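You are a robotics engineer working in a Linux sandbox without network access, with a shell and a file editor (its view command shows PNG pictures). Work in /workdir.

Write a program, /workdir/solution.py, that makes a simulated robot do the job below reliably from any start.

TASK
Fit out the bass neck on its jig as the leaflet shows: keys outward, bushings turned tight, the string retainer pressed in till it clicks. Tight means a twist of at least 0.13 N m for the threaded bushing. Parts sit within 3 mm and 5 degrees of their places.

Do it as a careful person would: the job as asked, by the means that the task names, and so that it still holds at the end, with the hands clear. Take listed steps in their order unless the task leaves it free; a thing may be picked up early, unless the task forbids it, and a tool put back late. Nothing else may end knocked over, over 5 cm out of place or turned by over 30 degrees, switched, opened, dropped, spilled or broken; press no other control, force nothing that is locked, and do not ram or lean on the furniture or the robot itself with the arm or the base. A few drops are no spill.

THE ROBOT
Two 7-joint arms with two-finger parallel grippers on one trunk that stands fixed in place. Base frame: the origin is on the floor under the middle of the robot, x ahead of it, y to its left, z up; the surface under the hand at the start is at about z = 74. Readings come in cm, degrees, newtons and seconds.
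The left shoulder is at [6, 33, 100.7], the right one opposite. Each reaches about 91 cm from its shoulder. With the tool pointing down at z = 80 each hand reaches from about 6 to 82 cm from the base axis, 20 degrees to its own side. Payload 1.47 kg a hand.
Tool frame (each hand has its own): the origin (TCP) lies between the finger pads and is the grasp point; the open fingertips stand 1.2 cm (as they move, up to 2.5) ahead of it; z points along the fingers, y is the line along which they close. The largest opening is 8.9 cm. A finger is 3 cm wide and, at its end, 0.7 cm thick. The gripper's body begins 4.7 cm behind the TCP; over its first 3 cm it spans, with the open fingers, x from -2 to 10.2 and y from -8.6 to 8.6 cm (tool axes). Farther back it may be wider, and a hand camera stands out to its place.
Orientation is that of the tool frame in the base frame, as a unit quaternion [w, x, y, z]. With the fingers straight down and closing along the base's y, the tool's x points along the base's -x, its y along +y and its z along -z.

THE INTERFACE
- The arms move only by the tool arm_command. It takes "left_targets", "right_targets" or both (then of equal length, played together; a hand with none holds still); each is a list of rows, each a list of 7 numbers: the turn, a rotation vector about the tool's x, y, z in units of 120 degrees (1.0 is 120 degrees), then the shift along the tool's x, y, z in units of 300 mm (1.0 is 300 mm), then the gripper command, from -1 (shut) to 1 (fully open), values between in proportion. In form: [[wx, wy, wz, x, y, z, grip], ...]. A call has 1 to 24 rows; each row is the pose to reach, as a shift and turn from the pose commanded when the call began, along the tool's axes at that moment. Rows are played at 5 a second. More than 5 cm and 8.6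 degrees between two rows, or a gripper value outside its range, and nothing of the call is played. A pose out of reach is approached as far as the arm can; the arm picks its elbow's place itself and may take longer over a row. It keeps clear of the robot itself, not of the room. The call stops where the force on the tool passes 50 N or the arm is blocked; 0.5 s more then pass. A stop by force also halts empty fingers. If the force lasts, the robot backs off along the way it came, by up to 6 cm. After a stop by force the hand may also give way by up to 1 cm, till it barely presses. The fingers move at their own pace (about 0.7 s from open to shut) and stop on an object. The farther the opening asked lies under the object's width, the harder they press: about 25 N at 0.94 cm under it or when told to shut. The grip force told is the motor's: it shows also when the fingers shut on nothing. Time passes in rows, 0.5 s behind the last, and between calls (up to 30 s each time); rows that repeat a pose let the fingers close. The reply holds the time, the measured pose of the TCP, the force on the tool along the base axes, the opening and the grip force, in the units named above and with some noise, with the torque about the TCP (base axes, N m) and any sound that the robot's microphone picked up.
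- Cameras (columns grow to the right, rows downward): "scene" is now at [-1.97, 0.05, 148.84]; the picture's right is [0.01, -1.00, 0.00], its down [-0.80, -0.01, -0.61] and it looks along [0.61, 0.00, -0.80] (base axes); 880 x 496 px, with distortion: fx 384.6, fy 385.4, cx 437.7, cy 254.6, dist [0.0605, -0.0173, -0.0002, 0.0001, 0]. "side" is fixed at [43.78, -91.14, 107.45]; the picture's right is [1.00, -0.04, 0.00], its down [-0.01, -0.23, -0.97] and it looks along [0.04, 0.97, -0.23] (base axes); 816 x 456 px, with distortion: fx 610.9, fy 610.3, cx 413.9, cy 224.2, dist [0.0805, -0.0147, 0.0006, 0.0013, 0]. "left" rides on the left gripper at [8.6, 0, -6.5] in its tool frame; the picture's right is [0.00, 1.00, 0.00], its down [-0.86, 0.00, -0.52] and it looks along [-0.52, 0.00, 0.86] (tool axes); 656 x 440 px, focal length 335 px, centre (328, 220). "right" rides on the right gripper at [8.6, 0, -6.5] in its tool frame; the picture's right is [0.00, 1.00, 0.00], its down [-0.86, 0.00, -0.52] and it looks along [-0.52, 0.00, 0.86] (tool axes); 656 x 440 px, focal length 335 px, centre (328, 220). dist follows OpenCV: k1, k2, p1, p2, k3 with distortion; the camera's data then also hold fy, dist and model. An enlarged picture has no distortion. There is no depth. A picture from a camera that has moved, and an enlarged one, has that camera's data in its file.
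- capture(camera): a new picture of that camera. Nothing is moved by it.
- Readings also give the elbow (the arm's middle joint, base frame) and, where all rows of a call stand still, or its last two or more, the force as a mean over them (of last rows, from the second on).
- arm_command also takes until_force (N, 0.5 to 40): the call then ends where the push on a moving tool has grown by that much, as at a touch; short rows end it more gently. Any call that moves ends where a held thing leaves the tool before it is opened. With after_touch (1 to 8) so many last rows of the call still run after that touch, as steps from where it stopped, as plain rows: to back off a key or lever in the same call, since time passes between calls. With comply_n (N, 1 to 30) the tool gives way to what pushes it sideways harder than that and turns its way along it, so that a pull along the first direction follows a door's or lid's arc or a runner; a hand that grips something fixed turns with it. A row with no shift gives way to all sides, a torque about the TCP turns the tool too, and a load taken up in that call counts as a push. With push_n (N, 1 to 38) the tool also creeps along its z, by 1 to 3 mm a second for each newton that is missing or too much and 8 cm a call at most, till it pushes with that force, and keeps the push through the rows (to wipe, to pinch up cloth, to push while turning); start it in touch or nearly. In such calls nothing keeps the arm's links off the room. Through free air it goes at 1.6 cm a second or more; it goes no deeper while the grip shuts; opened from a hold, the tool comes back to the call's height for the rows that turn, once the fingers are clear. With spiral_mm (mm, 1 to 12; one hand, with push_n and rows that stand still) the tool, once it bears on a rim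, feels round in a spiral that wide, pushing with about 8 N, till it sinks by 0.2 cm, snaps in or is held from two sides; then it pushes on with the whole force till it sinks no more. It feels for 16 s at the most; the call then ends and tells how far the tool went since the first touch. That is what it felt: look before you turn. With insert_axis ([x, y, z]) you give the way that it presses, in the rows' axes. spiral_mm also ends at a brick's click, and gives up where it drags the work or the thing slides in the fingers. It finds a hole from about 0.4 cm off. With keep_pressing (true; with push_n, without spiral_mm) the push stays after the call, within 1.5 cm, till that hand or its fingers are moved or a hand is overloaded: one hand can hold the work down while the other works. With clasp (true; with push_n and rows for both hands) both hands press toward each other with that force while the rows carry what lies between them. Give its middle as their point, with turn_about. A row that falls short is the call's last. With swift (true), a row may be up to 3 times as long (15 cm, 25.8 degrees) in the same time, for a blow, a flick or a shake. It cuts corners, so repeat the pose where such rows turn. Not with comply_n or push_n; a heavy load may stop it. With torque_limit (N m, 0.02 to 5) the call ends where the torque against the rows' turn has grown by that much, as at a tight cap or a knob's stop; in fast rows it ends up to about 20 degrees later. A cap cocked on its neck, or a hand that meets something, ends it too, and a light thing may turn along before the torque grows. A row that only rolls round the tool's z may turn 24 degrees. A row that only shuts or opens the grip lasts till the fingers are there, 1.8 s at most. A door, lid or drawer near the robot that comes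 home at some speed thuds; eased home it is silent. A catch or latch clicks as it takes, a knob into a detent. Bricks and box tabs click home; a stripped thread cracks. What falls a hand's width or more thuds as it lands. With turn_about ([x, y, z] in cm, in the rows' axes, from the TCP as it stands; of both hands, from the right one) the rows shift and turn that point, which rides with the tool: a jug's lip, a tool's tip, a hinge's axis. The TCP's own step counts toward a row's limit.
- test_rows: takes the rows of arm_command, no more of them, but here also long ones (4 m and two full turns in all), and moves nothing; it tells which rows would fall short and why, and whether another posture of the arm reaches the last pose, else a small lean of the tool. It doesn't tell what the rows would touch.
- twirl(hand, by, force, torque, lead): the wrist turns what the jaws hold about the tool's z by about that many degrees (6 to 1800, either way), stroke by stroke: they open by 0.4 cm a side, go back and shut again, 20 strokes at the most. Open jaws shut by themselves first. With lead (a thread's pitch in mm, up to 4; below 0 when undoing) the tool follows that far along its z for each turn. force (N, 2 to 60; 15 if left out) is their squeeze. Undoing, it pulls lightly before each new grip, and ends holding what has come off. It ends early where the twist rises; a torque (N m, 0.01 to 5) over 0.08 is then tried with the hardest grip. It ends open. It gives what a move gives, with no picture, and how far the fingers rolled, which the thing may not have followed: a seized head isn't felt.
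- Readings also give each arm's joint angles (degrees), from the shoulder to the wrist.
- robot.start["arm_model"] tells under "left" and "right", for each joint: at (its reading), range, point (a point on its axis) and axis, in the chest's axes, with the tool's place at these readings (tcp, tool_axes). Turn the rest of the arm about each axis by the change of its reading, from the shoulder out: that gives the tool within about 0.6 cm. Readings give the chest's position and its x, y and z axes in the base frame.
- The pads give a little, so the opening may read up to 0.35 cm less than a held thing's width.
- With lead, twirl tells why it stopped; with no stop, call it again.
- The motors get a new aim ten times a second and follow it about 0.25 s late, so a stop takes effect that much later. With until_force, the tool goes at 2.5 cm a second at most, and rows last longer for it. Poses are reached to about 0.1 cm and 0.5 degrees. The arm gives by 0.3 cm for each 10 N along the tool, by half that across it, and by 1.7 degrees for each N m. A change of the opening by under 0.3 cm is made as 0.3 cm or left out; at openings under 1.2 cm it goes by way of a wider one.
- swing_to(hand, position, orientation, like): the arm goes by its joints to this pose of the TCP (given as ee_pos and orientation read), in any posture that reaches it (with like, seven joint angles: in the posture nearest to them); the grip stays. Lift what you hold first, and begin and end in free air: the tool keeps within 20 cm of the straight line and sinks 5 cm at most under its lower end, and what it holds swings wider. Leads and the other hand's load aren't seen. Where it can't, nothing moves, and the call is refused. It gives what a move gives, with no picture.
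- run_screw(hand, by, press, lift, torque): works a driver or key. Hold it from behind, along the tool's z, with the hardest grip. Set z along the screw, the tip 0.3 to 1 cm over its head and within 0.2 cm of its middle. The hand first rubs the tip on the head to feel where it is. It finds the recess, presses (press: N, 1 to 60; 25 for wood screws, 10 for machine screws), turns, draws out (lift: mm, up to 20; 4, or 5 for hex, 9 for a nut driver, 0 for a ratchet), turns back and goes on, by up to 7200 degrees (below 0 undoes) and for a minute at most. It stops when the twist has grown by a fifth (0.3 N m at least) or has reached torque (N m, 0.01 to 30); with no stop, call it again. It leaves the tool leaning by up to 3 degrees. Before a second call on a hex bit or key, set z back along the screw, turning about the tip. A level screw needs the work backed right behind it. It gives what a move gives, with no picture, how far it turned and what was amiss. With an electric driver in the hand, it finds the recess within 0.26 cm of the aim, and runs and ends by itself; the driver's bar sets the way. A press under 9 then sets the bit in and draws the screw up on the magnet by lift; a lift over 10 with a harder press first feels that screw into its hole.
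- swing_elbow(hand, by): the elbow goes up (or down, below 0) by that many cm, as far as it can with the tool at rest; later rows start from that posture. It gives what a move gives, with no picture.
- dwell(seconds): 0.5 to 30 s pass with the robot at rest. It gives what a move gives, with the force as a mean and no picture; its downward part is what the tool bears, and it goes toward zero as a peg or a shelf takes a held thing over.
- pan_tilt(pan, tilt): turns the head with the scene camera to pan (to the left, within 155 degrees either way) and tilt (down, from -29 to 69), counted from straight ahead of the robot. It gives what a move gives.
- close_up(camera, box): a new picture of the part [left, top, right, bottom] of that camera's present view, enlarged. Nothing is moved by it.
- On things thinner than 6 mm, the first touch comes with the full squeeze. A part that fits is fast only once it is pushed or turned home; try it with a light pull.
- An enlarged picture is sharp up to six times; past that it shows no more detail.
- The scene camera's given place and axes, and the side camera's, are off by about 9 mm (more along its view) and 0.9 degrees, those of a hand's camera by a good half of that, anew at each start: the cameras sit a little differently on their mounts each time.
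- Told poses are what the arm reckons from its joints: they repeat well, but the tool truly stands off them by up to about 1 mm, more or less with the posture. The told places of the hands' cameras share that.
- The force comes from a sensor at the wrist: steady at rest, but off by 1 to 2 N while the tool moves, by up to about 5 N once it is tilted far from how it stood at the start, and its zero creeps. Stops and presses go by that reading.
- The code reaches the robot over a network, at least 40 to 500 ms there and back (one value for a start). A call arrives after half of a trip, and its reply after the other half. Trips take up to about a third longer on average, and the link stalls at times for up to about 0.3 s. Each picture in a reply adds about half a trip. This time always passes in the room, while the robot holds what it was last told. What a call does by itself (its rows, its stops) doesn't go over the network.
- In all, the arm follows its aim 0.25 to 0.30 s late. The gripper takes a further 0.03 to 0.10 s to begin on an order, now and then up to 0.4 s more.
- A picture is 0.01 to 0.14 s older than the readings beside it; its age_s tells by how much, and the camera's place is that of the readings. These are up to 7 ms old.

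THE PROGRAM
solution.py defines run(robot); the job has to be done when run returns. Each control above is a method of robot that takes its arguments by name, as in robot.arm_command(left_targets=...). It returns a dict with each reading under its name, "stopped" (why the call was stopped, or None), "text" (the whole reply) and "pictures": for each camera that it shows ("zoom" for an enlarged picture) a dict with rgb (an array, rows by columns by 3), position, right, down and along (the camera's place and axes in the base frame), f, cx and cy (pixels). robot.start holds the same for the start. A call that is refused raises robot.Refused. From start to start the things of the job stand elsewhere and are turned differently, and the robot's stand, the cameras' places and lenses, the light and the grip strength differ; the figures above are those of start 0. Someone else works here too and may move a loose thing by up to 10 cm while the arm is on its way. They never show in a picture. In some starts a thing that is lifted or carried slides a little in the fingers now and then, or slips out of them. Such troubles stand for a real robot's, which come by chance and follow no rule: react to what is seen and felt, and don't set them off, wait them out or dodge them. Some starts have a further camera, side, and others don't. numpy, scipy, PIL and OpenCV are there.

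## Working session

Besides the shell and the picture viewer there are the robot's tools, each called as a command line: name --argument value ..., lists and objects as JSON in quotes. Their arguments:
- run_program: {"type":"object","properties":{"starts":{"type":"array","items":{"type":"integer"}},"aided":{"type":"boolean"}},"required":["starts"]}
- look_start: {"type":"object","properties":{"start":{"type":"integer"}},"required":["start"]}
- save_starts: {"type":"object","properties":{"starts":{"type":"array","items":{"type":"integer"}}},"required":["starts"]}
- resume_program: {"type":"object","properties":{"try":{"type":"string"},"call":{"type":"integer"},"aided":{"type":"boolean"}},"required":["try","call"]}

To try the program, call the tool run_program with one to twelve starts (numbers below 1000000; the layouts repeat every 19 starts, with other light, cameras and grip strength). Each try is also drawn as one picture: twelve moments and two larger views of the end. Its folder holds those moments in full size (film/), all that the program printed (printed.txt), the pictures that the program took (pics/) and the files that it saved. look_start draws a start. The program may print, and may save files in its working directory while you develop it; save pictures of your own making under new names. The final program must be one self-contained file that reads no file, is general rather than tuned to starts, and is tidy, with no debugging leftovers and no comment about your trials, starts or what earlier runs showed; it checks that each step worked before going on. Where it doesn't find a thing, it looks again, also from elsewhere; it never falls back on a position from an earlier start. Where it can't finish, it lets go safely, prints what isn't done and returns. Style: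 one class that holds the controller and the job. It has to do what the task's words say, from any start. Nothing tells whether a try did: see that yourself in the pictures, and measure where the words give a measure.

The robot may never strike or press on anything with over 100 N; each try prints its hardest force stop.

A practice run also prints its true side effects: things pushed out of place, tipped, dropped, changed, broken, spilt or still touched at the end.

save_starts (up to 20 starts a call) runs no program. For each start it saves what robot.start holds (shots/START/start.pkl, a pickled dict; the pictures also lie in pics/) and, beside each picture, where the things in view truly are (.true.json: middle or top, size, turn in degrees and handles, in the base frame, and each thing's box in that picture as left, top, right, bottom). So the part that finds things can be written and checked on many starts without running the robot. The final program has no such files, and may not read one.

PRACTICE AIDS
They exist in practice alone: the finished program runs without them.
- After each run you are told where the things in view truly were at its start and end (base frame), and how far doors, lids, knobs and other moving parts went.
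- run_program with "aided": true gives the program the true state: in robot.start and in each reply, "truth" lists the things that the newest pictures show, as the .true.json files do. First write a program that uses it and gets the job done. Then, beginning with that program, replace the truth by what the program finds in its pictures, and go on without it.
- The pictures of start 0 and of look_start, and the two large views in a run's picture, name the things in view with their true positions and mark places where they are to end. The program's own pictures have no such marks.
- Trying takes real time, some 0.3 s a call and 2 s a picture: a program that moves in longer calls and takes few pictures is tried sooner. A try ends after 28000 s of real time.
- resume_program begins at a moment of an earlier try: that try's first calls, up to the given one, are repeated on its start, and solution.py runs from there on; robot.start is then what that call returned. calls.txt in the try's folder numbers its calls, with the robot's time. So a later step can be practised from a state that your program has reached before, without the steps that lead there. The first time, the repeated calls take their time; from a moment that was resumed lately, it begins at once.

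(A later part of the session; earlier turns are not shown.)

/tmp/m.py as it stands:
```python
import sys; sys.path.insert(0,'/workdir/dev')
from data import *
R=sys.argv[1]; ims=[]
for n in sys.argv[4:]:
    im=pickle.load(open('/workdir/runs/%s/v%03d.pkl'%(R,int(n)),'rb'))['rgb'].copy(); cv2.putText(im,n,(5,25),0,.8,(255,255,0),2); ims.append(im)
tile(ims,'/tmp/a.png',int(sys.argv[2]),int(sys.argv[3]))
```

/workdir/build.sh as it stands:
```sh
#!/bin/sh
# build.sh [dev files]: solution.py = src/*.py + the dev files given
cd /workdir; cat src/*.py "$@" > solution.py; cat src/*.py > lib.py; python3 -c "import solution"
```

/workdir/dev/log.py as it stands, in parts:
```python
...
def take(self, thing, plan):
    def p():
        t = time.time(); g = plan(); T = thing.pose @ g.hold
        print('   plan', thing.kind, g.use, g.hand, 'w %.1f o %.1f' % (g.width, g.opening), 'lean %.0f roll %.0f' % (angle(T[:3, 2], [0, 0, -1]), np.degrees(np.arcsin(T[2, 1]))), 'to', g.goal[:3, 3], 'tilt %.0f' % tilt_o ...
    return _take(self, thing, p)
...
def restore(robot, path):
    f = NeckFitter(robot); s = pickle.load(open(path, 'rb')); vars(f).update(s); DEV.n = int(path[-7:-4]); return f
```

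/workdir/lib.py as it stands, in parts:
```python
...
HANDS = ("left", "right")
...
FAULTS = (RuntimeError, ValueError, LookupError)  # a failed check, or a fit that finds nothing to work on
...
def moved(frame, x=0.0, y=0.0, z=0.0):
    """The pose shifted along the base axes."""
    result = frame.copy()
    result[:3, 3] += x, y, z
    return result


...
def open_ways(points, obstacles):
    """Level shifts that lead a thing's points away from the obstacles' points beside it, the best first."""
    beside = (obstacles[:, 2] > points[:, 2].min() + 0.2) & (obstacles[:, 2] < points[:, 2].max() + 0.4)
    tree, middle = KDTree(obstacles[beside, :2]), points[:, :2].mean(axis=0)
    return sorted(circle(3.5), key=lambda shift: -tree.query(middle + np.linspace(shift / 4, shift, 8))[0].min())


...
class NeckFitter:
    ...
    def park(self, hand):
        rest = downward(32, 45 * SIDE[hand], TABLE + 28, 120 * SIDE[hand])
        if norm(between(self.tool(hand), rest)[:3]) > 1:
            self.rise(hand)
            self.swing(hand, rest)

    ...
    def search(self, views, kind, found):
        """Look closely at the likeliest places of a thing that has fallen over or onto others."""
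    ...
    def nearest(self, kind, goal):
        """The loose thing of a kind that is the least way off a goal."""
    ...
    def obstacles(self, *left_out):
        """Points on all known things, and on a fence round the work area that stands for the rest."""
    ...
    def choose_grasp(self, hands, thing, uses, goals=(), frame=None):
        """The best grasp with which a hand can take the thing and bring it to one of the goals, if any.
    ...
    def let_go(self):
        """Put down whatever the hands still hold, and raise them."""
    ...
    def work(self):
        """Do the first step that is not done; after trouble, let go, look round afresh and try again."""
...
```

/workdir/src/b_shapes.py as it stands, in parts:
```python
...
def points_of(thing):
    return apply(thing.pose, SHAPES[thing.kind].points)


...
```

```bash
cd /workdir; grep -E '^==|DROPPED' runs/042_start3/log.txt | tail -n 23 | head -6 | cut -c1-80; sed -n '402,409p' runs/042_start3/calls.txt; cat > dev/x_res.py <<'E'
def dev_run(robot):
    s = int(os.getcwd().split('start')[-1])
    f = restore(robot, {1: '/workdir/runs/042_start1/state436.pkl', 3: '/workdir/runs/042_start3/state403.pkl'}[s])
    t = robot.capture(camera='scene').get('truth', [])
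    print('   TRUTH', [(x['name'][:10], x['centre'], x.get('tilt')) for x in t if 'threaded' in x['name'] or 'nut' in x['name']])
    f.work()
E
./build.sh dev/log.py dev/x_res.py
```

```text
== start_bushing (4,) call 346
== survey () call 346
== tighten_bushing (4,) call 373
== fit_nut () call 388
   DROPPED nut at [57.92  7.3  88.05] [('bone n', [55.4, 10.6, 77.5], -178.0, 10
== fit_nut () call 403
402 1445.3 s arm_command
403 1446.6 s arm_command
404 1448.1 s arm_command
405 1448.4 s capture
406 1450.2 s arm_command
407 1452.6 s swing_to
408 1452.9 s capture
409 1455.9 s swing_to
```

resume_program --try "042_start1" --call 439 --aided true

```text
start 1: the program ran to its end; ended at 2053 s after 183 calls; force stops 0; side effects: none; picture: runs/043_start1/film.png
truly, at the start (base frame, cm): machine head middle [54.5, 28.4, 76.4], turned 121.0 degrees; machine head middle [46.9, 13.3, 76.4], turned 82.0 degrees; machine head middle [53.3, 1.8, 76.4], turned -98.0 degrees; machine head middle [44.2, 2.0, 76.4], turned 81.0 degrees; bass neck middle [78.3, -3.8, 75.0], turned -98.0 degrees; bone nut middle [68.6, -13.7, 74.6], turned -3.0 degrees; threaded bushing middle [54.5, -28.1, 74.8], turned -57.0 degrees; threaded bushing middle [67.6, -28.6, 74.8], turned 3.0 degrees; threaded bushing middle [45.0, -10.9, 74.8], turned -85.0 degrees; threaded bushing middle [54.8, -13.6, 74.8], turned -106.0 degrees; string retainer middle [41.5, -31.0, 74.8], turned -127.0 degrees; bushing board middle [48.3, -27.5, 74.9], turned -90.0 degrees; power lead middle [52.5, -51.2, 74.2]; power plug middle [63.7, -49.1, 74.5], turned 90.0 degrees; power plug middle [63.7, -53.3, 74.5], turned 90.0 degrees; patch lead middle [52.3, -59.7, 74.3]
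truly, at the end (base frame, cm): machine head middle [56.7, 8.5, 77.6], turned -91.0 degrees; machine head middle [65.9, 13.5, 77.6], turned 89.0 degrees; machine head middle [56.7, 13.5, 77.6], turned -91.0 degrees; machine head middle [65.9, 8.5, 77.6], turned 89.0 degrees; bass neck middle [61.2, -7.2, 77.6], turned -90.0 degrees; bone nut middle [61.3, 3.8, 78.7], turned 89.0 degrees; threaded bushing middle [58.8, 13.5, 78.0], turned 3.0 degrees; threaded bushing middle [58.8, 8.5, 78.0], turned -117.0 degrees; threaded bushing middle [63.8, 8.5, 78.0], turned -57.0 degrees; threaded bushing middle [63.8, 13.5, 78.0], turned -118.0 degrees; string retainer middle [61.3, 6.1, 78.1], turned -162.0 degrees; burnt valve middle [50.8, 49.0, 79.2], turned -90.0 degrees; valve holder middle [50.8, 49.0, 74.9], turned -90.0 degrees; power lead middle [52.5, -51.2, 74.2]; bushing board middle [48.3, -27.5, 74.9], turned -90.0 degrees; patch lead middle [52.3, -59.7, 74.3]
real 345s bushing 4: the bushing has moved|bushing 4: the bushing is not properly in the fingers|The neck is fitted out.
```

resume_program --try "042_start3" --call 406 --aided true

```text
start 3: the program ran to its end; ended at 1786 s after 140 calls; force stops 0; side effects: none; picture: runs/044_start3/film.png
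truly, at the start (base frame, cm): machine head middle [55.3, 0.5, 76.4], turned -168.0 degrees; machine head middle [51.8, 12.9, 76.4], turned -158.0 degrees; machine head middle [55.1, 27.9, 76.4], turned -173.0 degrees; machine head middle [47.6, -11.4, 76.4], turned 22.0 degrees; bass neck middle [74.4, -9.9, 75.0], turned -86.0 degrees; bone nut middle [46.9, 19.2, 74.6], turned -6.0 degrees; threaded bushing middle [61.7, -38.9, 74.8], turned 164.0 degrees; threaded bushing middle [53.4, -11.0, 74.8], turned 10.0 degrees; threaded bushing middle [45.9, 6.9, 74.8], turned -126.0 degrees; threaded bushing middle [53.8, -25.0, 74.8], turned 168.0 degrees; string retainer middle [42.8, -24.7, 74.8], turned -176.0 degrees; bushing board middle [48.3, -27.5, 74.9], turned -90.0 degrees; burnt valve middle [50.8, 49.0, 79.2], turned -90.0 degrees; power lead middle [52.5, -51.2, 74.2]
truly, at the end (base frame, cm): machine head middle [65.9, 8.5, 77.6], turned 89.0 degrees; machine head middle [65.9, 13.5, 77.6], turned 89.0 degrees; machine head middle [56.7, 13.5, 77.6], turned -91.0 degrees; machine head middle [56.7, 8.5, 77.6], turned -90.0 degrees; bass neck middle [61.2, -7.2, 77.6], turned -90.0 degrees; bone nut middle [61.2, 3.8, 78.7], turned 90.0 degrees; threaded bushing middle [58.8, 8.5, 78.0], turned -175.0 degrees; threaded bushing middle [63.8, 8.5, 78.0], turned 6.0 degrees; threaded bushing middle [63.8, 13.5, 78.0], turned -115.0 degrees; threaded bushing middle [58.8, 13.5, 78.0], turned -174.0 degrees; string retainer middle [61.3, 6.1, 78.1], turned -135.0 degrees; burnt valve middle [50.8, 49.0, 79.2], turned -90.0 degrees; valve holder middle [50.8, 49.0, 74.9], turned -90.0 degrees; power lead middle [52.5, -51.2, 74.2]; bushing board middle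 [48.3, -27.5, 74.9], turned -90.0 degrees; patch lead middle [52.3, -59.7, 74.3]
real 209s The neck is fitted out.
```

```bash
cd /workdir; for r in 043_start1 044_start3; do echo == $r; grep -v fit_loosely runs/$r/log.txt | grep -E '^(   plan|   TRUTH|   things|[a-z]+( [0-9])?:|The|Not|#.*rake|   best (insp|hand))' | cut -c1-190 | head -24; done
```

```text
== 043_start1
   TRUTH [('bone nut', [68.6, -13.7, 74.6], 0), ('threaded b', [58.8, 13.5, 78.0], 0), ('threaded b', [55.1, -3.4, 74.8], 180), ('threaded b', [63.8, 8.5, 78.0], 0), ('threaded b', [63.8, 13
   things [('board', [48.3, -27.5], 90), ('bushing', [55.1, -3.4], 31), ('nut', [68.7, -13.8], 177), ('retainer', [41.8, -30.7], 77)]
   plan bushing fit left w 1.7 o 2.7 lean 0 roll 0 to [58.73  8.51 77.22] tilt 0 0.0s
   best inspect bushing [450, 452] sup 0.83 ev 21 [55.04 -3.39 75.6 ] yaw 22.2 tilt 180 d [ -0.02  -0.01   1.6   14.14 179.44  -0.  ]
   plan bushing give right w 1.3 o 2.3 lean 0 roll -0 to [55.04 -3.39 75.6 ] tilt 180 0.0s
bushing 4: the bushing has moved
   things [('board', [48.3, -27.5], 90), ('bushing', [49.3, 2.1], -33), ('nut', [68.7, -13.7], 177), ('retainer', [41.6, -30.7], -90)]
   plan bushing fit left w 1.7 o 2.7 lean 0 roll 0 to [58.73  8.51 77.22] tilt 0 0.1s
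   best inspect bushing [472, 474] sup 0.86 ev 22 [49.21  2.08 75.6 ] yaw 4.9 tilt 180 d [ -0.07  -0.01   1.6  -57.77 170.48   0.  ]
   plan bushing give right w 1.3 o 2.3 lean 0 roll 0 to [49.21  2.08 75.6 ] tilt 180 0.1s
bushing 4: the bushing is not properly in the fingers
   things [('board', [48.3, -27.5], 90), ('bushing', [49.8, 1.4], 28), ('nut', [68.7, -13.8], 177), ('retainer', [41.9, -30.4], 73)]
   plan bushing fit left w 1.7 o 2.7 lean 0 roll 0 to [58.73  8.51 77.22] tilt 0 0.1s
   best inspect bushing [498, 500] sup 0.82 ev 20 [49.75  1.46 75.6 ] yaw 28.7 tilt 180 d [  0.02   0.08   1.6   -1.42 179.99   0.  ]
   plan bushing give right w 1.3 o 2.3 lean 0 roll 0 to [49.75  1.46 75.6 ] tilt 180 0.2s
   best hand_over bushing [513, 515] sup 0.92 ev 41 [51.15 -0.1  93.94] yaw -90.1 tilt 91 d [-0.01 -0.09 -0.08 -0.21 -0.51 18.53]
   plan nut move right w 0.6 o 1.8 lean 0 roll 0 to [46.22  1.03 74.  ] tilt 0 0.3s
   best inspect nut [546, 548] sup 1.00 ev 54 [ 68.63 -13.69  74.  ] yaw 177.1 tilt 0 d [ 0.04 -0.07  0.    0.    0.    0.1 ]
   best inspect nut [546, 548] sup 1.00 ev 54 [ 68.63 -13.69  74.  ] yaw 177.1 tilt 0 d [ 0. -0.  0.  0.  0.  0.]
   plan nut move right w 0.6 o 1.8 lean 0 roll 0 to [46.22  1.03 74.  ] tilt 0 0.3s
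   plan nut fit left w 0.6 o 1.8 lean 0 roll 0 to [61.22  3.78 78.08] tilt 0 0.0s
   best inspect nut [562, 564] sup 1.00 ev 39 [46.12  1.03 74.  ] yaw 180.0 tilt 0 d [ 0.1  -0.    0.    0.    0.   -0.02]
   best inspect nut [562, 564] sup 1.00 ev 39 [46.12  1.03 74.  ] yaw 180.0 tilt 0 d [ 0. -0.  0.  0.  0. -0.]
   plan nut fit left w 0.6 o 1.8 lean 0 roll 0 to [61.22  3.78 78.08] tilt 0 0.0s
== 044_start3
   TRUTH [('bone nut', [55.4, 10.6, 77.5], 107), ('threaded b', [58.8, 8.5, 78.0], 0), ('threaded b', [63.8, 8.5, 78.0], 0), ('threaded b', [63.8, 13.5, 78.0], 0), ('threaded b', [58.8, 13.5
   best inspect nut [427, 429] sup 0.39 ev -4 [55.85 10.47 74.31] yaw 137.7 tilt 90 d [  2.68  -0.1    1.48  -8.25 -21.68   2.15]
   best inspect nut [427, 429, 431] sup 0.91 ev 51 [55.72 10.09 77.53] yaw 136.2 tilt 105 d [-0. -0.  0. -0. -0. -0.]
   things [('board', [48.3, -27.6], 90), ('retainer', [43.0, -24.8], 4), ('nut', [55.7, 10.1], 136)]
   plan nut nip left w 3.9 o 4.7 lean 0 roll -0 to [50.32  1.01 75.31] tilt 105 2.3s
   best inspect nut [433, 435] sup 0.95 ev 37 [55.76 10.1  77.53] yaw 136.2 tilt 105 d [ 0.01 -0.03 -0.01 -0.02 -0.01 -0.01]
   best inspect nut [433, 435, 437] sup 0.92 ev 52 [55.71 10.1  77.54] yaw 136.2 tilt 105 d [-0.    0.    0.   -0.01 -0.   -0.  ]
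   plan nut nip left w 3.9 o 4.7 lean 0 roll -0 to [50.32  1.01 75.31] tilt 105 2.4s
   plan nut move left w 1.2 o 1.7 lean 25 roll -15 to [46.32  1.01 74.31] tilt 90 0.7s
   best inspect nut [450, 452] sup 0.78 ev 24 [51.13  2.   74.31] yaw -90.5 tilt 90 d [   1.29   -0.88    0.47 -133.44  -30.27   -8.84]
   best inspect nut [450, 452] sup 0.99 ev 36 [51.12  0.79 74.31] yaw -90.5 tilt 90 d [  0.     0.     1.21   0.   180.     0.01]
   plan nut give right w 4.4 o 5.4 lean 0 roll -0 to [51.12  0.79 74.31] tilt 90 0.0s
   best hand_over nut [464, 466] sup 0.96 ev 38 [51.24  0.05 83.01] yaw -90.6 tilt 46 d [-0.06 -0.04  0.01 -0.69 -0.47 -0.11]
   plan retainer give right w 0.4 o 1.4 lean 0 roll 0 to [ 43.04 -24.77  74.4 ] tilt 180 0.1s
   best inspect retainer [489, 491] sup 0.71 ev 10 [ 43.41 -24.69  74.8 ] yaw 3.9 tilt 90 d [ -0.38   0.05  -0.4    0.22 -90.     0.22]
   plan retainer move left w 0.4 o 1.6 lean 3 roll -2 to [46.32  1.01 74.8 ] tilt 90 0.3s
   plan retainer give right w 0.4 o 1.6 lean 0 roll 0 to [46.32  1.01 74.8 ] tilt 90 0.0s
   best inspect retainer [508, 510] sup 0.84 ev 17 [46.29  0.45 74.8 ] yaw -5.8 tilt 90 d [ 0.   -0.56 -0.03  5.84  0.   -0.  ]
   plan retainer give right w 0.4 o 1.6 lean 0 roll 0 to [46.29  0.45 74.8 ] tilt 90 0.0s
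   best hand_over retainer [522, 524] sup 0.93 ev 11 [51.45  0.04 82.94] yaw 90.3 tilt 44 d [ 0.06 -0.11  0.02 -0.66 -1.35 -0.15]
The neck is fitted out.
```

```bash
cd /workdir; cat > dev/x_rake.py <<'E'
def dev_run(robot):
    f = restore(robot, '/workdir/runs/042_start1/state436.pkl')
    def truth(kind):
        t = robot.capture(camera='scene').get('truth', [])
        return [(x['centre'], x.get('tilt')) for x in t if kind in x['name'] and x['centre'][2] < 77 and 'board' not in x['name']]
    for kind in ('bushing', 'bushing', 'nut', 'retainer'):
        for i in range(3):
            try:
                th = f.nearest(kind, f.jig['left']); before = truth(kind)
                def plan():
                    raked = [moved(th.pose, *s) for s in open_ways(points_of(th), f.obstacles(th))[:2]]
                    return f.choose_grasp(HANDS, th, ['rake'], raked)
                f.take(th, plan)
            except FAULTS as e:
                f.surveyed = False; f.let_go(); [f.park(h) for h in HANDS]
                print(f'{kind}: {e}', before, truth(kind))
                if 'raked' in str(e): break
E
./build.sh dev/log.py dev/x_rake.py
```

```text
(no output)
```

resume_program --try "042_start1" --call 439 --aided true

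```text
start 1: the program ran to its end; ended at 1756 s after 106 calls; force stops 0; side effects: none; picture: runs/045_start1/film.png
truly, at the start (base frame, cm): machine head middle [54.5, 28.4, 76.4], turned 121.0 degrees; machine head middle [46.9, 13.3, 76.4], turned 82.0 degrees; machine head middle [53.3, 1.8, 76.4], turned -98.0 degrees; machine head middle [44.2, 2.0, 76.4], turned 81.0 degrees; bass neck middle [78.3, -3.8, 75.0], turned -98.0 degrees; bone nut middle [68.6, -13.7, 74.6], turned -3.0 degrees; threaded bushing middle [54.5, -28.1, 74.8], turned -57.0 degrees; threaded bushing middle [67.6, -28.6, 74.8], turned 3.0 degrees; threaded bushing middle [45.0, -10.9, 74.8], turned -85.0 degrees; threaded bushing middle [54.8, -13.6, 74.8], turned -106.0 degrees; string retainer middle [41.5, -31.0, 74.8], turned -127.0 degrees; bushing board middle [48.3, -27.5, 74.9], turned -90.0 degrees; power lead middle [52.5, -51.2, 74.2]; power plug middle [63.7, -49.1, 74.5], turned 90.0 degrees; power plug middle [63.7, -53.3, 74.5], turned 90.0 degrees; patch lead middle [52.3, -59.7, 74.3]
truly, at the end (base frame, cm): machine head middle [56.7, 8.5, 77.6], turned -90.0 degrees; machine head middle [65.9, 13.5, 77.6], turned 89.0 degrees; machine head middle [56.7, 13.5, 77.6], turned -91.0 degrees; machine head middle [65.9, 8.5, 77.6], turned 89.0 degrees; bass neck middle [61.2, -7.2, 77.6], turned -90.0 degrees; bone nut middle [72.0, -13.7, 74.6], turned -3.0 degrees; threaded bushing middle [58.8, 13.5, 78.0], turned 3.0 degrees; threaded bushing middle [47.8, -0.7, 74.8], turned -176.0 degrees; threaded bushing middle [63.8, 8.5, 78.0], turned -58.0 degrees; threaded bushing middle [63.8, 13.5, 78.0], turned -118.0 degrees;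 string retainer middle [40.1, -30.8, 74.6], turned 170.0 degrees; burnt valve middle [50.8, 49.0, 79.2], turned -90.0 degrees; valve holder middle [50.8, 49.0, 74.9], turned -90.0 degrees; power lead middle [52.5, -51.2, 74.2]; bushing board middle [48.3, -27.5, 74.9], turned -90.0 degrees; patch lead middle [52.3, -59.7, 74.3]
real 169s bushing: the bushing could not be gripped and was raked out [([55.1, -3.4, 74.8], 180)] [(|bushing: the bushing could not be gripped and was raked out [([49.3, 2.1, 74.8], 180)] [([|nut: the nut could not be gripped and was raked out [([68.6, -13.7, 74.6], 0)] [([72.0, -1|retainer: the retainer could not be gripped and was raked out [([41.5, -31.0, 74.8], 90)]
```

```bash
cd /workdir; r=$(ls -d runs/045_*); grep -v fit_loosely $r/log.txt | grep -E '^(   plan|[a-z]+( [0-9])?:|#.*<rake|Trace|  File|[A-Z])' | cut -c1-210 | head -40
```

```text
   plan bushing rake left w 0.0 o 0.0 lean 0 roll 0 to [51.68 -2.48 74.  ] tilt 0 0.4s
   plan bushing rake left w 0.0 o 0.0 lean 0 roll 0 to [51.54 -3.36 75.6 ] tilt 180 0.3s
#456 1554s move<rake arm_c l n=2  [54.98 -3.31 78.67] yaw 135.3 tilt 0.1 w 0.00 F [0.6, 0.1, 0.4] q [36, 39, 1, 92, -1, 49, -8] M [0.01, 0.06, -0.03] 
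#457 1557s move<rake arm_c l n=13 {'until_force': 3} [55.   -3.29 77.57] yaw 135.3 tilt 0.1 w 0.00 F [0.5, -0.1, 0.3] q [36, 40, 1, 92, -1, 47, -8] M [0.05, 0.06, -0.03] 
#458 1558s move<rake arm_c l n=2  [55.01 -3.32 77.35] yaw 135.3 tilt 0.1 w 0.00 F [0.4, -0.3, 0.3] q [36, 40, 1, 92, -1, 47, -8] M [0.08, 0.04, -0.03] 
#459 1562s move<rake arm_c l n=15 {'until_force': 15} [51.52 -3.41 77.41] yaw 135.0 tilt 0.5 w 0.00 F [0.6, -0.1, 0.5] q [37, 36, 2, 101, -1, 43, -6] M [0.05, 0.06, -0.03] 
bushing: the bushing could not be gripped and was raked out [([55.1, -3.4, 74.8], 180)] [([49.3, 2.1, 74.8], 180)]
   plan bushing rake left w 0.0 o 0.0 lean 0 roll 0 to [47.49 -0.93 74.  ] tilt 0 0.3s
   plan bushing rake left w 0.0 o 0.0 lean 0 roll 0 to [47.47 -0.94 75.6 ] tilt 180 0.4s
#481 1620s move<rake arm_c l n=2  [49.22  2.18 78.66] yaw 135.3 tilt 0.3 w 0.00 F [0.5, 0.1, 1.0] q [36, 26, 0, 114, 0, 40, -10] M [0.03, 0.05, -0.02] 
#482 1623s move<rake arm_c l n=13 {'until_force': 3} [49.2   2.17 78.02] yaw 135.3 tilt 0.3 w 0.00 F [0.7, 0.3, 1.5] q [36, 27, 0, 114, 0, 39, -9] M [0.02, 0.1, -0.03] stopped in row 11 (left hand): TOUCH
#483 1624s move<rake arm_c l n=2  [49.24  2.15 78.01] yaw 135.4 tilt 0.3 w 0.00 F [-0.4, 1.1, 4.3] q [36, 27, 0, 114, 0, 39, -9] M [0.02, 0.11, -0.03] 
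#484 1628s move<rake arm_c l n=16 {'until_force': 15} [47.57 -0.89 78.01] yaw 135.0 tilt 0.2 w 0.00 F [1.6, 2.8, 8.3] q [39, 28, 1, 113, -1, 39, -5] M [0.09, 0.0, -0.02] 
bushing: the bushing could not be gripped and was raked out [([49.3, 2.1, 74.8], 180)] [([47.8, -0.7, 74.8], 180)]
   plan nut rake right w 0.0 o 0.0 lean 0 roll 0 to [ 72.16 -13.78  74.  ] tilt 0 0.3s
   plan nut rake right w 0.0 o 0.0 lean 0 roll 0 to [ 72.14 -13.73  74.  ] tilt 0 0.3s
#505 1681s move<rake arm_c r n=2  [ 68.58 -13.66  78.2 ] yaw -164.8 tilt 0.0 w 0.00 F [0.0, 0.3, -0.6] q [17, 48, 0, 77, 0, 55, 2] M [-0.04, 0.05, 0.03] 
#506 1684s move<rake arm_c r n=12 {'until_force': 3} [ 68.64 -13.64  77.62] yaw -164.8 tilt 0.0 w 0.00 F [0.0, 0.2, -0.5] q [17, 49, 0, 76, 0, 54, 2] M [-0.02, 0.08, 0.03] stopped in row 10 (right hand): TOUCH
#507 1685s move<rake arm_c r n=2  [ 68.63 -13.64  77.62] yaw -164.9 tilt 0.3 w 0.00 F [0.3, 0.0, 1.8] q [17, 49, 0, 77, 0, 54, 2] M [-0.03, 0.06, 0.04] 
#508 1689s move<rake arm_c r n=16 {'until_force': 15} [ 72.09 -13.64  77.61] yaw -165.2 tilt 0.3 w 0.00 F [-1.7, 0.0, 4.7] q [16, 58, 0, 61, 0, 61, 1] M [-0.04, 0.09, 0.03] 
nut: the nut could not be gripped and was raked out [([68.6, -13.7, 74.6], 0)] [([72.0, -13.7, 74.6], 0)]
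   plan retainer rake right w 0.0 o 0.0 lean 0 roll -0 to [ 38.32 -30.43  74.4 ] tilt 180 0.7s
   plan retainer rake right w 0.0 o 0.0 lean 0 roll 0 to [ 38.35 -30.48  74.8 ] tilt 90 0.7s
#529 1743s move<rake arm_c r n=2  [ 41.56 -30.78  78.65] yaw -179.9 tilt 0.3 w 0.00 F [0.0, 0.2, -0.9] q [0, 0, 3, 152, 0, 28, 4] M [-0.02, 0.05, 0.03] 
#530 1746s move<rake arm_c r n=13 {'until_force': 3} [ 41.65 -30.77  78.02] yaw -179.9 tilt 0.3 w 0.00 F [-0.1, 0.1, -0.6] q [0, 1, 3, 152, -1, 27, 4] M [-0.03, 0.04, 0.03] stopped in row 9 (right hand): TOUCH
#531 1747s move<rake arm_c r n=2  [ 41.76 -30.77  78.  ] yaw -179.9 tilt 0.2 w 0.00 F [-0.3, -0.4, 3.2] q [0, 1, 3, 152, -1, 27, 4] M [-0.04, 0.0, 0.03] 
#532 1751s move<rake arm_c r n=16 {'until_force': 15} [ 37.93 -30.75  77.82] yaw -179.9 tilt 0.3 w 0.00 F [-2.5, 0.2, 3.4] q [1, -4, 3, 159, 1, 25, 3] M [-0.01, 0.01, 0.04] 
retainer: the retainer could not be gripped and was raked out [([41.5, -31.0, 74.8], 90)] [([40.1, -30.8, 74.6], 63)]
```

```bash
cd /workdir; grep -v fit_loosely runs/042_start15/log.txt | awk '/DROPPED nut/{c++} c>=1 && c<3' | grep -E -B3 '^nut:' | cut -c1-250; grep -v fit_loosely runs/042_start15/log.txt | awk '/DROPPED nut/{c++} c>=1 && c<3' | grep -E '^   plan' | cut -c1-120; echo ==== 8;  grep -v fit_loosely runs/042_start8/log.txt | grep -E -B9 '^nut: the nut could not be handed' | cut -c1-230; echo ==== 8b;  grep -v fit_loosely runs/042_start8/log.txt | grep -E -B4 '^nut: the nut is not prop' | tail -n 5| cut -c1-230
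```

```text
   DROPPED nut at [51.29  3.74 85.87] [('bone n', [51.6, 3.9, 78.7], -90.0, 0)]
nut: the nut is not properly in the fingers
--
#463 1573s call2<grip arm_c l n=2  [51.57  3.76 81.39] yaw 179.9 tilt 0.6 w 0.61 F [0.3, 0.6, 0.9] q [32, 25, 1, 111, -1, 45, 34] M [-0.04, 0.05, 0.0] 
#464 1575s call2<move arm_c l n=3  [51.57  3.77 82.63] yaw 179.9 tilt 0.5 w 0.61 F [0.3, 0.6, 0.5] q [32, 24, 1, 110, -1, 46, 34] M [-0.09, 0.05, 0.01] 
#465 1576s call2<move arm_c l n=4  [51.33  3.78 82.93] yaw 179.9 tilt 0.2 w 0.00 F [0.3, -0.1, 1.0] q [32, 23, 1, 111, -1, 46, 33] M [0.01, 0.04, 0.01] stopped in row 4 (left hand): the held thing left the tool
nut: the nut is not properly in the fingers
--
   best hand_over nut [514, 516] sup 0.86 ev 35 [44.81  0.27 83.29] yaw 88.5 tilt 46 d [-0.01  0.21  0.45  1.95  0.75 -0.23]
#517 1728s call2<move arm_c l n=2 {'until_force': 4} [44.89  2.57 85.54] yaw -0.2 tilt 45.6 w 2.39 F [2.9, -0.8, -0.8] q [20, 10, 5, 134, 73, 43, 145] M [0.0, 0.32, -0.3] 
#518 1730s call2<grip arm_c l n=2  [44.88  2.59 85.54] yaw -0.1 tilt 45.6 w 0.00 F [3.2, -0.7, -1.0] q [20, 10, 5, 134, 73, 43, 145] M [-0.02, 0.34, -0.34] 
nut: the nut is not properly in the fingers
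--
#567 1874s call2<move arm_c r n=2  [45.58  0.02 88.15] yaw -0.3 tilt 0.1 w 6.00 F [0.2, 0.5, 0.5] q [38, 14, 2, 114, 0, 52, -140] M [-0.08, 0.02, 0.02] 
#568 1876s call2<move arm_c r n=2  [45.59  0.03 88.15] yaw -0.3 tilt 0.3 w 0.00 F [0.2, 0.5, 0.5] q [38, 14, 2, 114, 0, 52, -140] M [-0.09, 0.02, 0.02] 
   DROPPED nut at [45.59  0.03 88.15] [('bone n', [44.1, 0.7, 74.3], -49.0, 90)]
nut: the nut is not properly in the fingers
--
   best hand_over nut [613, 615] sup 0.96 ev 38 [44.84  0.25 83.17] yaw 88.8 tilt 46 d [ 0.05  0.19  0.31  1.11  0.98 -0.26]
#616 2012s call2<move arm_c l n=2 {'until_force': 4} [44.92  2.54 85.42] yaw -0.5 tilt 46.1 w 2.39 F [3.1, -1.3, -0.9] q [20, 10, 5, 134, 74, 43, 144] M [0.04, 0.33, -0.33] 
#617 2013s call2<grip arm_c l n=2  [44.93  2.58 85.44] yaw -0.6 tilt 46.1 w 0.00 F [3.3, -1.0, 0.3] q [20, 10, 5, 134, 74, 43, 144] M [0.07, 0.31, -0.32] 
nut: the nut is not properly in the fingers
   plan nut fit left w 0.6 o 1.8 lean 0 roll -0 to [51.31  3.78 78.08] tilt 0 0.2s
   plan nut fit left w 0.6 o 1.8 lean 0 roll -0 to [51.31  3.78 78.08] tilt 0 0.2s
   plan nut give right w 4.4 o 5.4 lean 0 roll 0 to [51.17  4.03 79.1 ] tilt 90 0.1s
   plan nut give right w 4.4 o 5.4 lean 0 roll 0 to [51.18  4.   78.89] tilt 90 0.1s
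   plan nut give right w 4.4 o 5.4 lean 0 roll -0 to [37.51  3.07 74.31] tilt 90 0.1s
   plan nut give right w 4.4 o 5.4 lean 0 roll 0 to [36.31  3.02 74.31] tilt 90 0.1s
   plan nut give right w 4.4 o 5.4 lean 0 roll 0 to [43.48  0.92 74.31] tilt 90 0.0s
   plan nut give right w 4.4 o 5.4 lean 0 roll 0 to [43.47  0.8  74.31] tilt 90 0.1s
   plan nut fit left w 0.6 o 1.8 lean 0 roll 0 to [51.31  3.78 78.08] tilt 0 0.2s
   plan nut give right w 4.4 o 5.4 lean 0 roll 0 to [43.41  0.98 74.31] tilt 90 0.0s
==== 8
#520 1756s call2<move arm_c r n=3  [34.    3.88 77.63] yaw -157.2 tilt 0.2 w 4.40 F [-0.7, -0.1, -0.2] q [51, 17, 2, 130, -1, 32, 31] M [0.02, -0.09, 0.06] 
#521 1759s call2<move arm_c r n=10  [44.45 -0.31 85.09] yaw -157.2 tilt 0.1 w 4.40 F [-0.7, 0.0, -0.3] q [42, 15, -1, 118, 0, 46, 17] M [-0.01, -0.09, 0.06] 
#522 1764s call2<move arm_c r n=24  [45.02 -1.1  84.89] yaw 90.1 tilt 45.3 w 4.40 F [-0.8, -0.2, -0.3] q [32, 11, -4, 133, 77, 41, 54] M [0.03, -0.06, -0.01] 
#523 1765s call2<move arm_c r n=2  [45.06 -1.09 84.9 ] yaw 90.3 tilt 45.3 w 4.40 F [-0.6, 0.1, 0.0] q [32, 11, -4, 133, 77, 41, 54] M [-0.03, -0.04, 0.0] 
#524 1767s call2<grip arm_c l n=2  [ 32.    45.03 101.98] yaw 120.1 tilt 0.1 w 2.40 F [0.2, 0.4, 0.1] q [-24, -38, -1, 141, -1, 77, -84] M [-0.11, 0.09, -0.01] 
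#525 1769s call2<swing<hand_over swing l n=0  [45.01  5.01 92.3 ] yaw -179.8 tilt 44.8 w 2.40 F [-0.2, -1.2, 0.7] q [18, -2, 4, 136, 63, 47, -24] M [0.17, 0.03, 0.02] 
#527 1770s call2<move arm_c l n=3  [45.04  4.12 87.05] yaw -179.8 tilt 44.7 w 2.40 F [-0.3, -1.3, 0.9] q [19, 6, 5, 136, 71, 42, -32] M [0.2, 0.02, 0.03] 
   best hand_over nut [526, 528] sup 0.83 ev 23 [45.11  0.13 82.91] yaw 90.0 tilt 45 d [ 0.11 -0.06  0.04 -0.95 -0.14 -1.28]
#529 1775s call2<move arm_c l n=24 {'until_force': 4} [45.08  3.1  86.06] yaw -68.8 tilt 44.8 w 2.40 F [-1.1, 0.1, 2.5] q [22, 8, 4, 135, 74, 40, 83] M [0.15, 0.0, 0.03] stopped in row 17 (left hand): TOUCH (hand on the other arm)
nut: the nut could not be handed over
==== 8b
#577 1907s call2<move arm_c r n=11  [44.68 -0.65 85.05] yaw 154.1 tilt 20.0 w 6.00 F [-0.8, -0.1, -0.3] q [37, 22, -4, 108, 21, 63, 47] M [0.0, -0.1, 0.07] 
#578 1908s call2<move arm_c r n=2  [45.61 -1.09 87.88] yaw 154.2 tilt 19.9 w 6.00 F [-0.7, 0.2, -0.5] q [36, 21, -4, 105, 20, 67, 48] M [-0.01, -0.07, 0.07] 
#579 1910s call2<move arm_c r n=2  [45.6  -1.08 87.86] yaw 154.2 tilt 19.9 w 0.00 F [-0.6, -0.1, -0.6] q [36, 21, -4, 105, 20, 67, 48] M [0.03, -0.05, 0.05] 
   DROPPED nut at [45.6  -1.08 87.86] [('bone n', [50.9, -3.8, 74.3], -72.0, 90)]
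nut: the nut is not properly in the fingers
```

```bash
cd /workdir; grep -v fit_loosely runs/042_start16/log.txt | awk '/== fit_neck/{c=1} /== start_bush/{c=0} c' | grep -E -B3 '^neck:' | cut -c1-230;  grep -v fit_loosely runs/042_start16/log.txt | awk '/== fit_neck/{c=1} /== start_bush/{c=0} c' | grep -E '^(   plan|==|   ->|neck)' | cut -c1-110 | uniq
```

```text
   best sight_held neck [121] sup 0.99 ev 49 [72.26 15.44 75.15] yaw -93.6 tilt 0 d [-0.01 -0.11  0.24 -0.03 -0.53 -0.14]
   SLID [-0.01 -0.11  0.24] [-0.03 -0.53 -0.14]
#122 231s call2<move arm_c r n=12  [58.87 -5.92 86.42] yaw -90.4 tilt 15.5 w 0.00 F [0.3, -0.7, -0.2] q [19, 26, 4, 103, 17, 47, -78] M [0.11, 0.06, 0.02] stopped in row 9 (right hand): the held thing left the tool
neck: the neck is not properly in the fingers
--
   fit sight_held neck [174] sup 1.00 ev 53 [69.27 11.14 75.19] yaw -89.6 tilt 0 d [-0.07 -0.11  0.   -0.    0.   -0.08]
   best sight_held neck [174] sup 0.97 ev 51 [69.34 11.11 75.1 ] yaw -90.0 tilt 1 d [-0.1  -0.05  0.09  0.65 -0.25  0.3 ]
#175 336s call2<move arm_c r n=11  [56.53 -6.05 86.37] yaw -89.5 tilt 0.1 w 0.00 F [0.2, -0.9, 0.6] q [24, 26, 4, 100, -2, 54, -61] M [0.13, 0.05, 0.0] stopped in row 9 (right hand): the held thing left the tool
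neck: the neck is not properly in the fingers
--
   fit check_seated head [229, 231] sup 0.47 ev -5 [58.92  8.18 75.14] yaw 88.6 tilt 7 d [-0.3  -0.14 -0.06  0.4   7.2  -1.29]
   fit check_seated head [229, 231] sup 0.83 ev 67 [53.77 13.49 75.24] yaw -89.9 tilt 0 d [-0.   -0.02  0.04  0.07  0.32  0.16]
   fit check_seated head [229, 231] sup 0.83 ev 69 [53.82  8.5  75.24] yaw -89.7 tilt 0 d [-0.02  0.04  0.04  0.09  0.29  0.39]
neck: a head is out of its seat
--
   fit sight_held neck [319] sup 0.47 ev -5 [55.83 11.14 81.53] yaw -88.9 tilt 0 d [-0.01 -0.08  0.   -0.   -0.   -0.56]
   best sight_held neck [319] sup 0.48 ev -4 [55.7  11.37 81.67] yaw -88.6 tilt 1 d [ 0.16 -0.21 -0.2   0.53  0.23 -1.03]
   best sight_held neck [319] sup 0.53 ev 8 [55.85 10.89 80.97] yaw -89.2 tilt 1 d [-0.07 -0.08  0.61 -0.61 -0.21 -0.05]
neck: the neck has slipped in the fingers
--
   fit check_seated head [343, 345] sup 0.84 ev 73 [58.76  8.47 75.2 ] yaw 90.5 tilt 0 d [-0.01  0.02  0.   -0.16  0.14  0.53]
   fit check_seated head [343, 345] sup 0.80 ev 39 [53.76 13.43 75.24] yaw -90.2 tilt 1 d [ 0.06 -0.03  0.04 -0.01 -0.99 -0.11]
   fit check_seated head [343, 345] sup 0.84 ev 63 [53.81  8.47 75.22] yaw -89.9 tilt 0 d [ 0.02  0.03  0.02  0.18 -0.01  0.13]
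neck: a head is out of its seat
== fit_neck () call 100
   plan neck fit right w 4.8 o 6.8 lean 15 roll 0 to [56.28 10.99 76.6 ] tilt 0 2.7s
   plan neck fit right w 4.8 o 6.8 lean 15 roll 0 to [56.28 10.99 76.6 ] tilt 0 1.1s
neck: the neck is not properly in the fingers
== fit_neck () call 124
== survey () call 124
   plan neck move left w 4.8 o 6.8 lean 2 roll -2 to [69.78 10.97 74.  ] tilt 0 1.1s
   plan neck move left w 4.8 o 6.8 lean 2 roll -2 to [69.78 10.97 74.  ] tilt 0 0.8s
   -> lower 0.075
   plan neck fit right w 4.8 o 6.8 lean 0 roll 0 to [56.28 10.99 76.6 ] tilt 0 0.4s
   plan neck fit right w 4.8 o 6.8 lean 0 roll 0 to [56.28 10.99 76.6 ] tilt 0 0.5s
neck: the neck is not properly in the fingers
== fit_neck () call 177
== survey () call 177
   plan neck move right w 4.8 o 6.8 lean 16 roll -16 to [69.78 10.97 74.  ] tilt 0 1.5s
   plan neck move right w 4.8 o 6.8 lean 16 roll -16 to [69.78 10.97 74.  ] tilt 0 1.4s
   -> lower 0.102
neck: a head is out of its seat
== fit_head ((2.5, 2.5),) call 231
== survey () call 231
   plan head fit left w 0.9 o 2.3 lean 6 roll 1 to [58.78  8.48 75.2 ] tilt 0 0.0s
   plan head fit left w 0.9 o 2.3 lean 6 roll 1 to [58.78  8.48 75.2 ] tilt 0 0.1s
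   -> lower 0.206
== fit_neck () call 276
   plan neck fit right w 4.8 o 6.8 lean 0 roll 0 to [56.28 10.99 76.6 ] tilt 0 0.5s
   plan neck fit right w 4.8 o 6.8 lean 0 roll 0 to [56.28 10.99 76.6 ] tilt 0 0.3s
   -> lower 1.966
   -> lower 1.939
   -> lower 1.979
   -> lower 1.898
   -> lower 1.918
neck: the neck has slipped in the fingers
   -> lower 0.835
== fit_neck () call 324
== survey () call 324
neck: a head is out of its seat
== fit_head ((-2.5, 2.5),) call 345
== survey () call 345
   plan head fit left w 0.9 o 2.3 lean 5 roll -1 to [58.78 13.48 75.2 ] tilt 0 0.0s
   -> lower -0.073
== fit_neck () call 390
   plan neck fit right w 4.8 o 6.8 lean 0 roll 0 to [56.28 10.99 76.6 ] tilt 0 0.1s
   -> lower 0.084
   -> press -0.02
```

```bash
cd /workdir; cat dev/ov.py | head -30; grep -v fit_loosely runs/042_start15/log.txt | grep -A14 '^#505 ' | cut -c1-200; grep -v fit_loosely runs/042_start15/log.txt | grep -A8 '^#518 ' | cut -c1-200; python3 /tmp/m.py 042_start15 4 420 514 516 613 615
```

```text
# ov.py rundir out cols w item...   item = fit file prefix (f045_head_0) or view (v045)
from data import *
R=sys.argv[1]; R=R if '/' in R else glob.glob('/workdir/runs/%03d_start%s'%(int(R.split(':')[0]),R.split(':')[1] if ':' in R else '*'))[0]
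ims=[]
for it in sys.argv[4:]:
    for f in sorted(glob.glob(R+'/'+it+'*.pkl')):
        d=pickle.load(open(f,'rb'))
        if it[0]=='v': im=d['rgb'].copy()
        else:
            v=mk(pickle.load(open(R+'/v%03d.pkl'%d['views'][-1],'rb'))); im=draw(v,d['kind'],d['T'],others=d['others'])
        cv2.putText(im,f.split('/')[-1][:-4],(4,16),0,.55,(255,255,0)); ims.append(im)
tile(ims,'/tmp/a.png',int(sys.argv[2]),int(sys.argv[3]))
#518 1730s call2<grip arm_c l n=2  [44.88  2.59 85.54] yaw -0.1 tilt 45.6 w 0.00 F [3.2, -0.7, -1.0] q [20, 10, 5, 134, 73, 43, 145] M [-0.02, 0.34, -0.34] 
nut: the nut is not properly in the fingers
#519 1731s call2<grip arm_c l n=2  [44.88  2.58 85.54] yaw -0.1 tilt 45.6 w 2.01 F [3.2, -0.5, -1.0] q [20, 10, 5, 134, 73, 43, 145] M [-0.06, 0.34, -0.33] 
#520 1732s call2<move arm_c l n=3  [45.13  6.93 89.68] yaw -0.1 tilt 45.6 w 2.01 F [3.3, -0.7, -1.1] q [17, 2, 2, 136, 64, 50, 150] M [-0.05, 0.36, -0.34] 
#521 1738s call2<swing<park swing l n=0  [ 31.98  44.97 101.95] yaw 120.2 tilt 0.0 w 2.01 F [0.1, 0.2, 1.3] q [-24, -38, -1, 142, 0, 77, -84] M [-0.02, 0.02, 0.01] 
#522 1744s call2<move arm_c r n=24  [40.81  1.07 81.49] yaw -131.7 tilt 22.0 w 4.41 F [0.1, 0.4, 0.3] q [45, 31, 0, 99, -1, 72, -2] M [-0.03, 0.02, 0.02] 
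#523 1749s call2<move arm_c r n=24  [36.92  2.97 78.21] yaw -0.3 tilt 0.2 w 4.41 F [0.0, 0.6, 0.5] q [27, 20, 22, 127, -13, 35, -121] M [-0.09, 0.0, 0.01] 
#524 1750s call2<move arm_c r n=2  [36.92  2.98 77.97] yaw -0.3 tilt 0.2 w 4.41 F [0.0, 0.6, 0.7] q [27, 20, 22, 128, -13, 34, -121] M [-0.09, 0.0, 0.01] 
#525 1753s call2<move arm_c r n=9 {'until_force': 4} [36.96  3.03 76.37] yaw -0.3 tilt 0.2 w 4.41 F [-0.1, 0.7, 1.0] q [30, 22, 19, 127, -14, 32, -120] M [-0.1, -0.04, 0.02] stopped in row 9 (right ha
```

View /tmp/a.png

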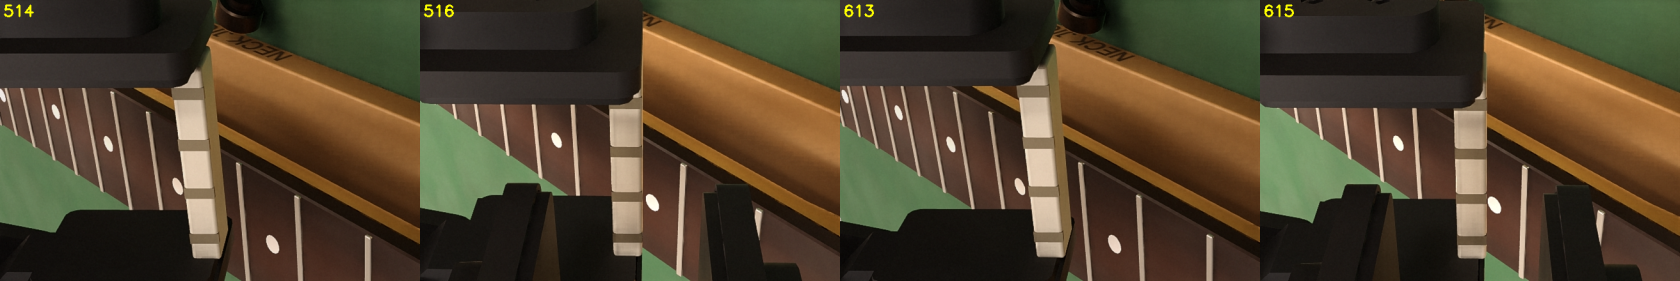

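```bash
cd /workdir; python3 - <<'E'
import glob,re
rows=[]
for f in sorted(glob.glob('runs/0[234]*/log.txt')):
    L=[l for l in open(f) if 'fit_loosely' not in l]
    for i,l in enumerate(L):
        if 'best hand_over' in l:
            kind=l.split()[2]; d=l.split(' d ')[1].strip()
            m=next((x for x in L[i+1:i+3] if 'arm_c l' in x),'')
            y=re.search(r'yaw (\S+)',m); w=re.search(r' w (\S+)',L[i+2])
            s=[x for x in L[i+1:i+12] if 'sight_held' in x]
            sd=[x.split(' d ')[1].strip()[:22]+x.split('sup')[1][:5] for x in s[:2]]
            rows.append((kind,f[5:-8],l.split('sup')[1][:5],d[:22],y and y.group(1),w and w.group(1),sd[-1:] ))
for r in sorted(rows):
    if r[0]!='retainer': print(*r)
import numpy as np
z=[float(r[6][0].strip('[').split()[2]) for r in rows if r[0]=='retainer' and r[6]]
print('retainer',len(z),np.percentile(z,[0,5,25,50,75,95,100]), [r[5] for r in rows if r[0]=='retainer' and r[5] and float(r[5])<1.5])
E
```

```text
bushing 023_start3  0.90 [ 0.11  0.01 -0.03 -1. -91.0 1.68 ['[ 0.05 -0.01  0.04  0. 1.00']
bushing 026_start1  0.96 [-0.23 -0.1  -0.14  0. -90.4 1.68 ['[-0.02  0.04 -0.03 -0. 0.99']
bushing 026_start1  0.97 [-0.07  0.01  0.03 -0. -90.0 1.68 ['[-0.06  0.04  0.08  0. 1.00']
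bushing 026_start15  0.96 [-0.12 -0.06 -0.1   0. -113.3 1.67 ['[-0.02  0.01  0.1  -0. 0.99']
bushing 026_start8  0.96 [-0.14 -0.08  0.31  0. -101.4 1.68 ['[-0.08  0.04  0.06  0. 0.99']
bushing 030_start23  0.95 [-0.06 -0.08 -0.07  0. -67.0 1.68 ['[-0.04 -0.02  0.01  0. 0.97']
bushing 042_start1  0.96 [-0.11  0.03 -0.06 -0. -111.7 1.68 ['[-0.07 -0.02  0.06 -0. 0.98']
bushing 042_start10  0.96 [ 0.01  0.01 -0.09 -0. -78.4 1.71 ['[ 0.03 -0.02 -0.04  0. 0.97']
bushing 042_start10  0.96 [ 0.03  0.01  0.04  0. -89.9 1.71 ['[-0.02 -0.04 -0.05  0. 0.99']
bushing 042_start12  0.94 [ 0.16  0.05  0.16  0. -90.1 1.68 ['[-0.12  0.01  0.07 -0. 1.00']
bushing 042_start16  0.95 [-0.3   0.01 -0.21  1. -69.8 1.68 ['[-0.13  0.01  0.1  -0. 0.98']
bushing 042_start16  0.97 [-0.25  0.05 -0.15  1. -111.9 1.68 ['[-0.23  0.02  0.13 -0. 0.99']
bushing 042_start17  0.96 [-0.07 -0.16 -0.11  0. -90.4 1.72 ['[-0.01  0.06  0.07 -0. 0.96']
bushing 042_start8  0.87 [ 0.23  0.08  0.08 -0. -90.1 1.68 ['[-0.17 -0.02  0.16 -0. 0.99']
bushing 042_start8  0.89 [-0.13  0.01  0.04  0. -90.0 1.73 ['[-0.18 -0.04  0.14  0. 0.99']
bushing 043_start1  0.92 [-0.01 -0.09 -0.08 -0. -89.7 1.68 ['[-0.08 -0.03  0.    0. 1.00']
nut 022_start0  0.75 [ 0.01  0.02 -0.12 -1. -179.9 0.61 ['[-0.13  0.01  0.05 -0. 0.72']
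nut 026_start1  0.69 [ 0.    0.08  0.04 -0. -179.8 0.60 ['[-0.08  0.03  0.2   0. 0.64']
nut 026_start1  0.88 [-0.21 -0.03  0.21  0. -175.0 0.60 ['[-0.13  0.04  0.14 -0. 0.77']
nut 026_start1  0.99 [ 0.02  0.11 -0.1   1. 179.8 0.60 ['[ 0.1   0.01 -0.12  0. 0.93']
nut 026_start16  0.99 [-0.08  0.06 -0.2   0. -179.9 0.60 ['[-0.07  0.01  0.08 -0. 0.95']
nut 042_start10  0.91 [-0.13  0.01  0.07  0. -179.5 0.59 ['[-0.15 -0.03  0.04  0. 0.82']
nut 042_start12  0.81 [ 0.09  0.42 -0.33  2. -179.4 0.60 ['[ 0.1  -0.02 -0.34  0. 0.93']
nut 042_start15  0.86 [-0.01  0.21  0.45  1. -0.2 0.00 []
nut 042_start15  0.96 [ 0.05  0.19  0.31  1. -0.5 0.00 []
nut 042_start8  0.83 [ 0.11 -0.06  0.04 -0. -68.8 None []
nut 042_start8  0.96 [-0.    0.07  0.28  0. -0.6 0.60 ['[-0.27 -0.05  0.18 -0. 0.83']
nut 042_start9  0.90 [ 0.11  0.    0.11 -0. -0.4 0.60 ['[-0.11  0.02  0.01 -0. 0.82']
nut 044_start3  0.96 [-0.06 -0.04  0.01 -0. -0.4 0.61 ['[-0.19  0.05  0.09  0. 0.89']
retainer 66 [-0.24   -0.215  -0.1    -0.06   -0.0025  0.09    0.33  ] ['0.00']
```

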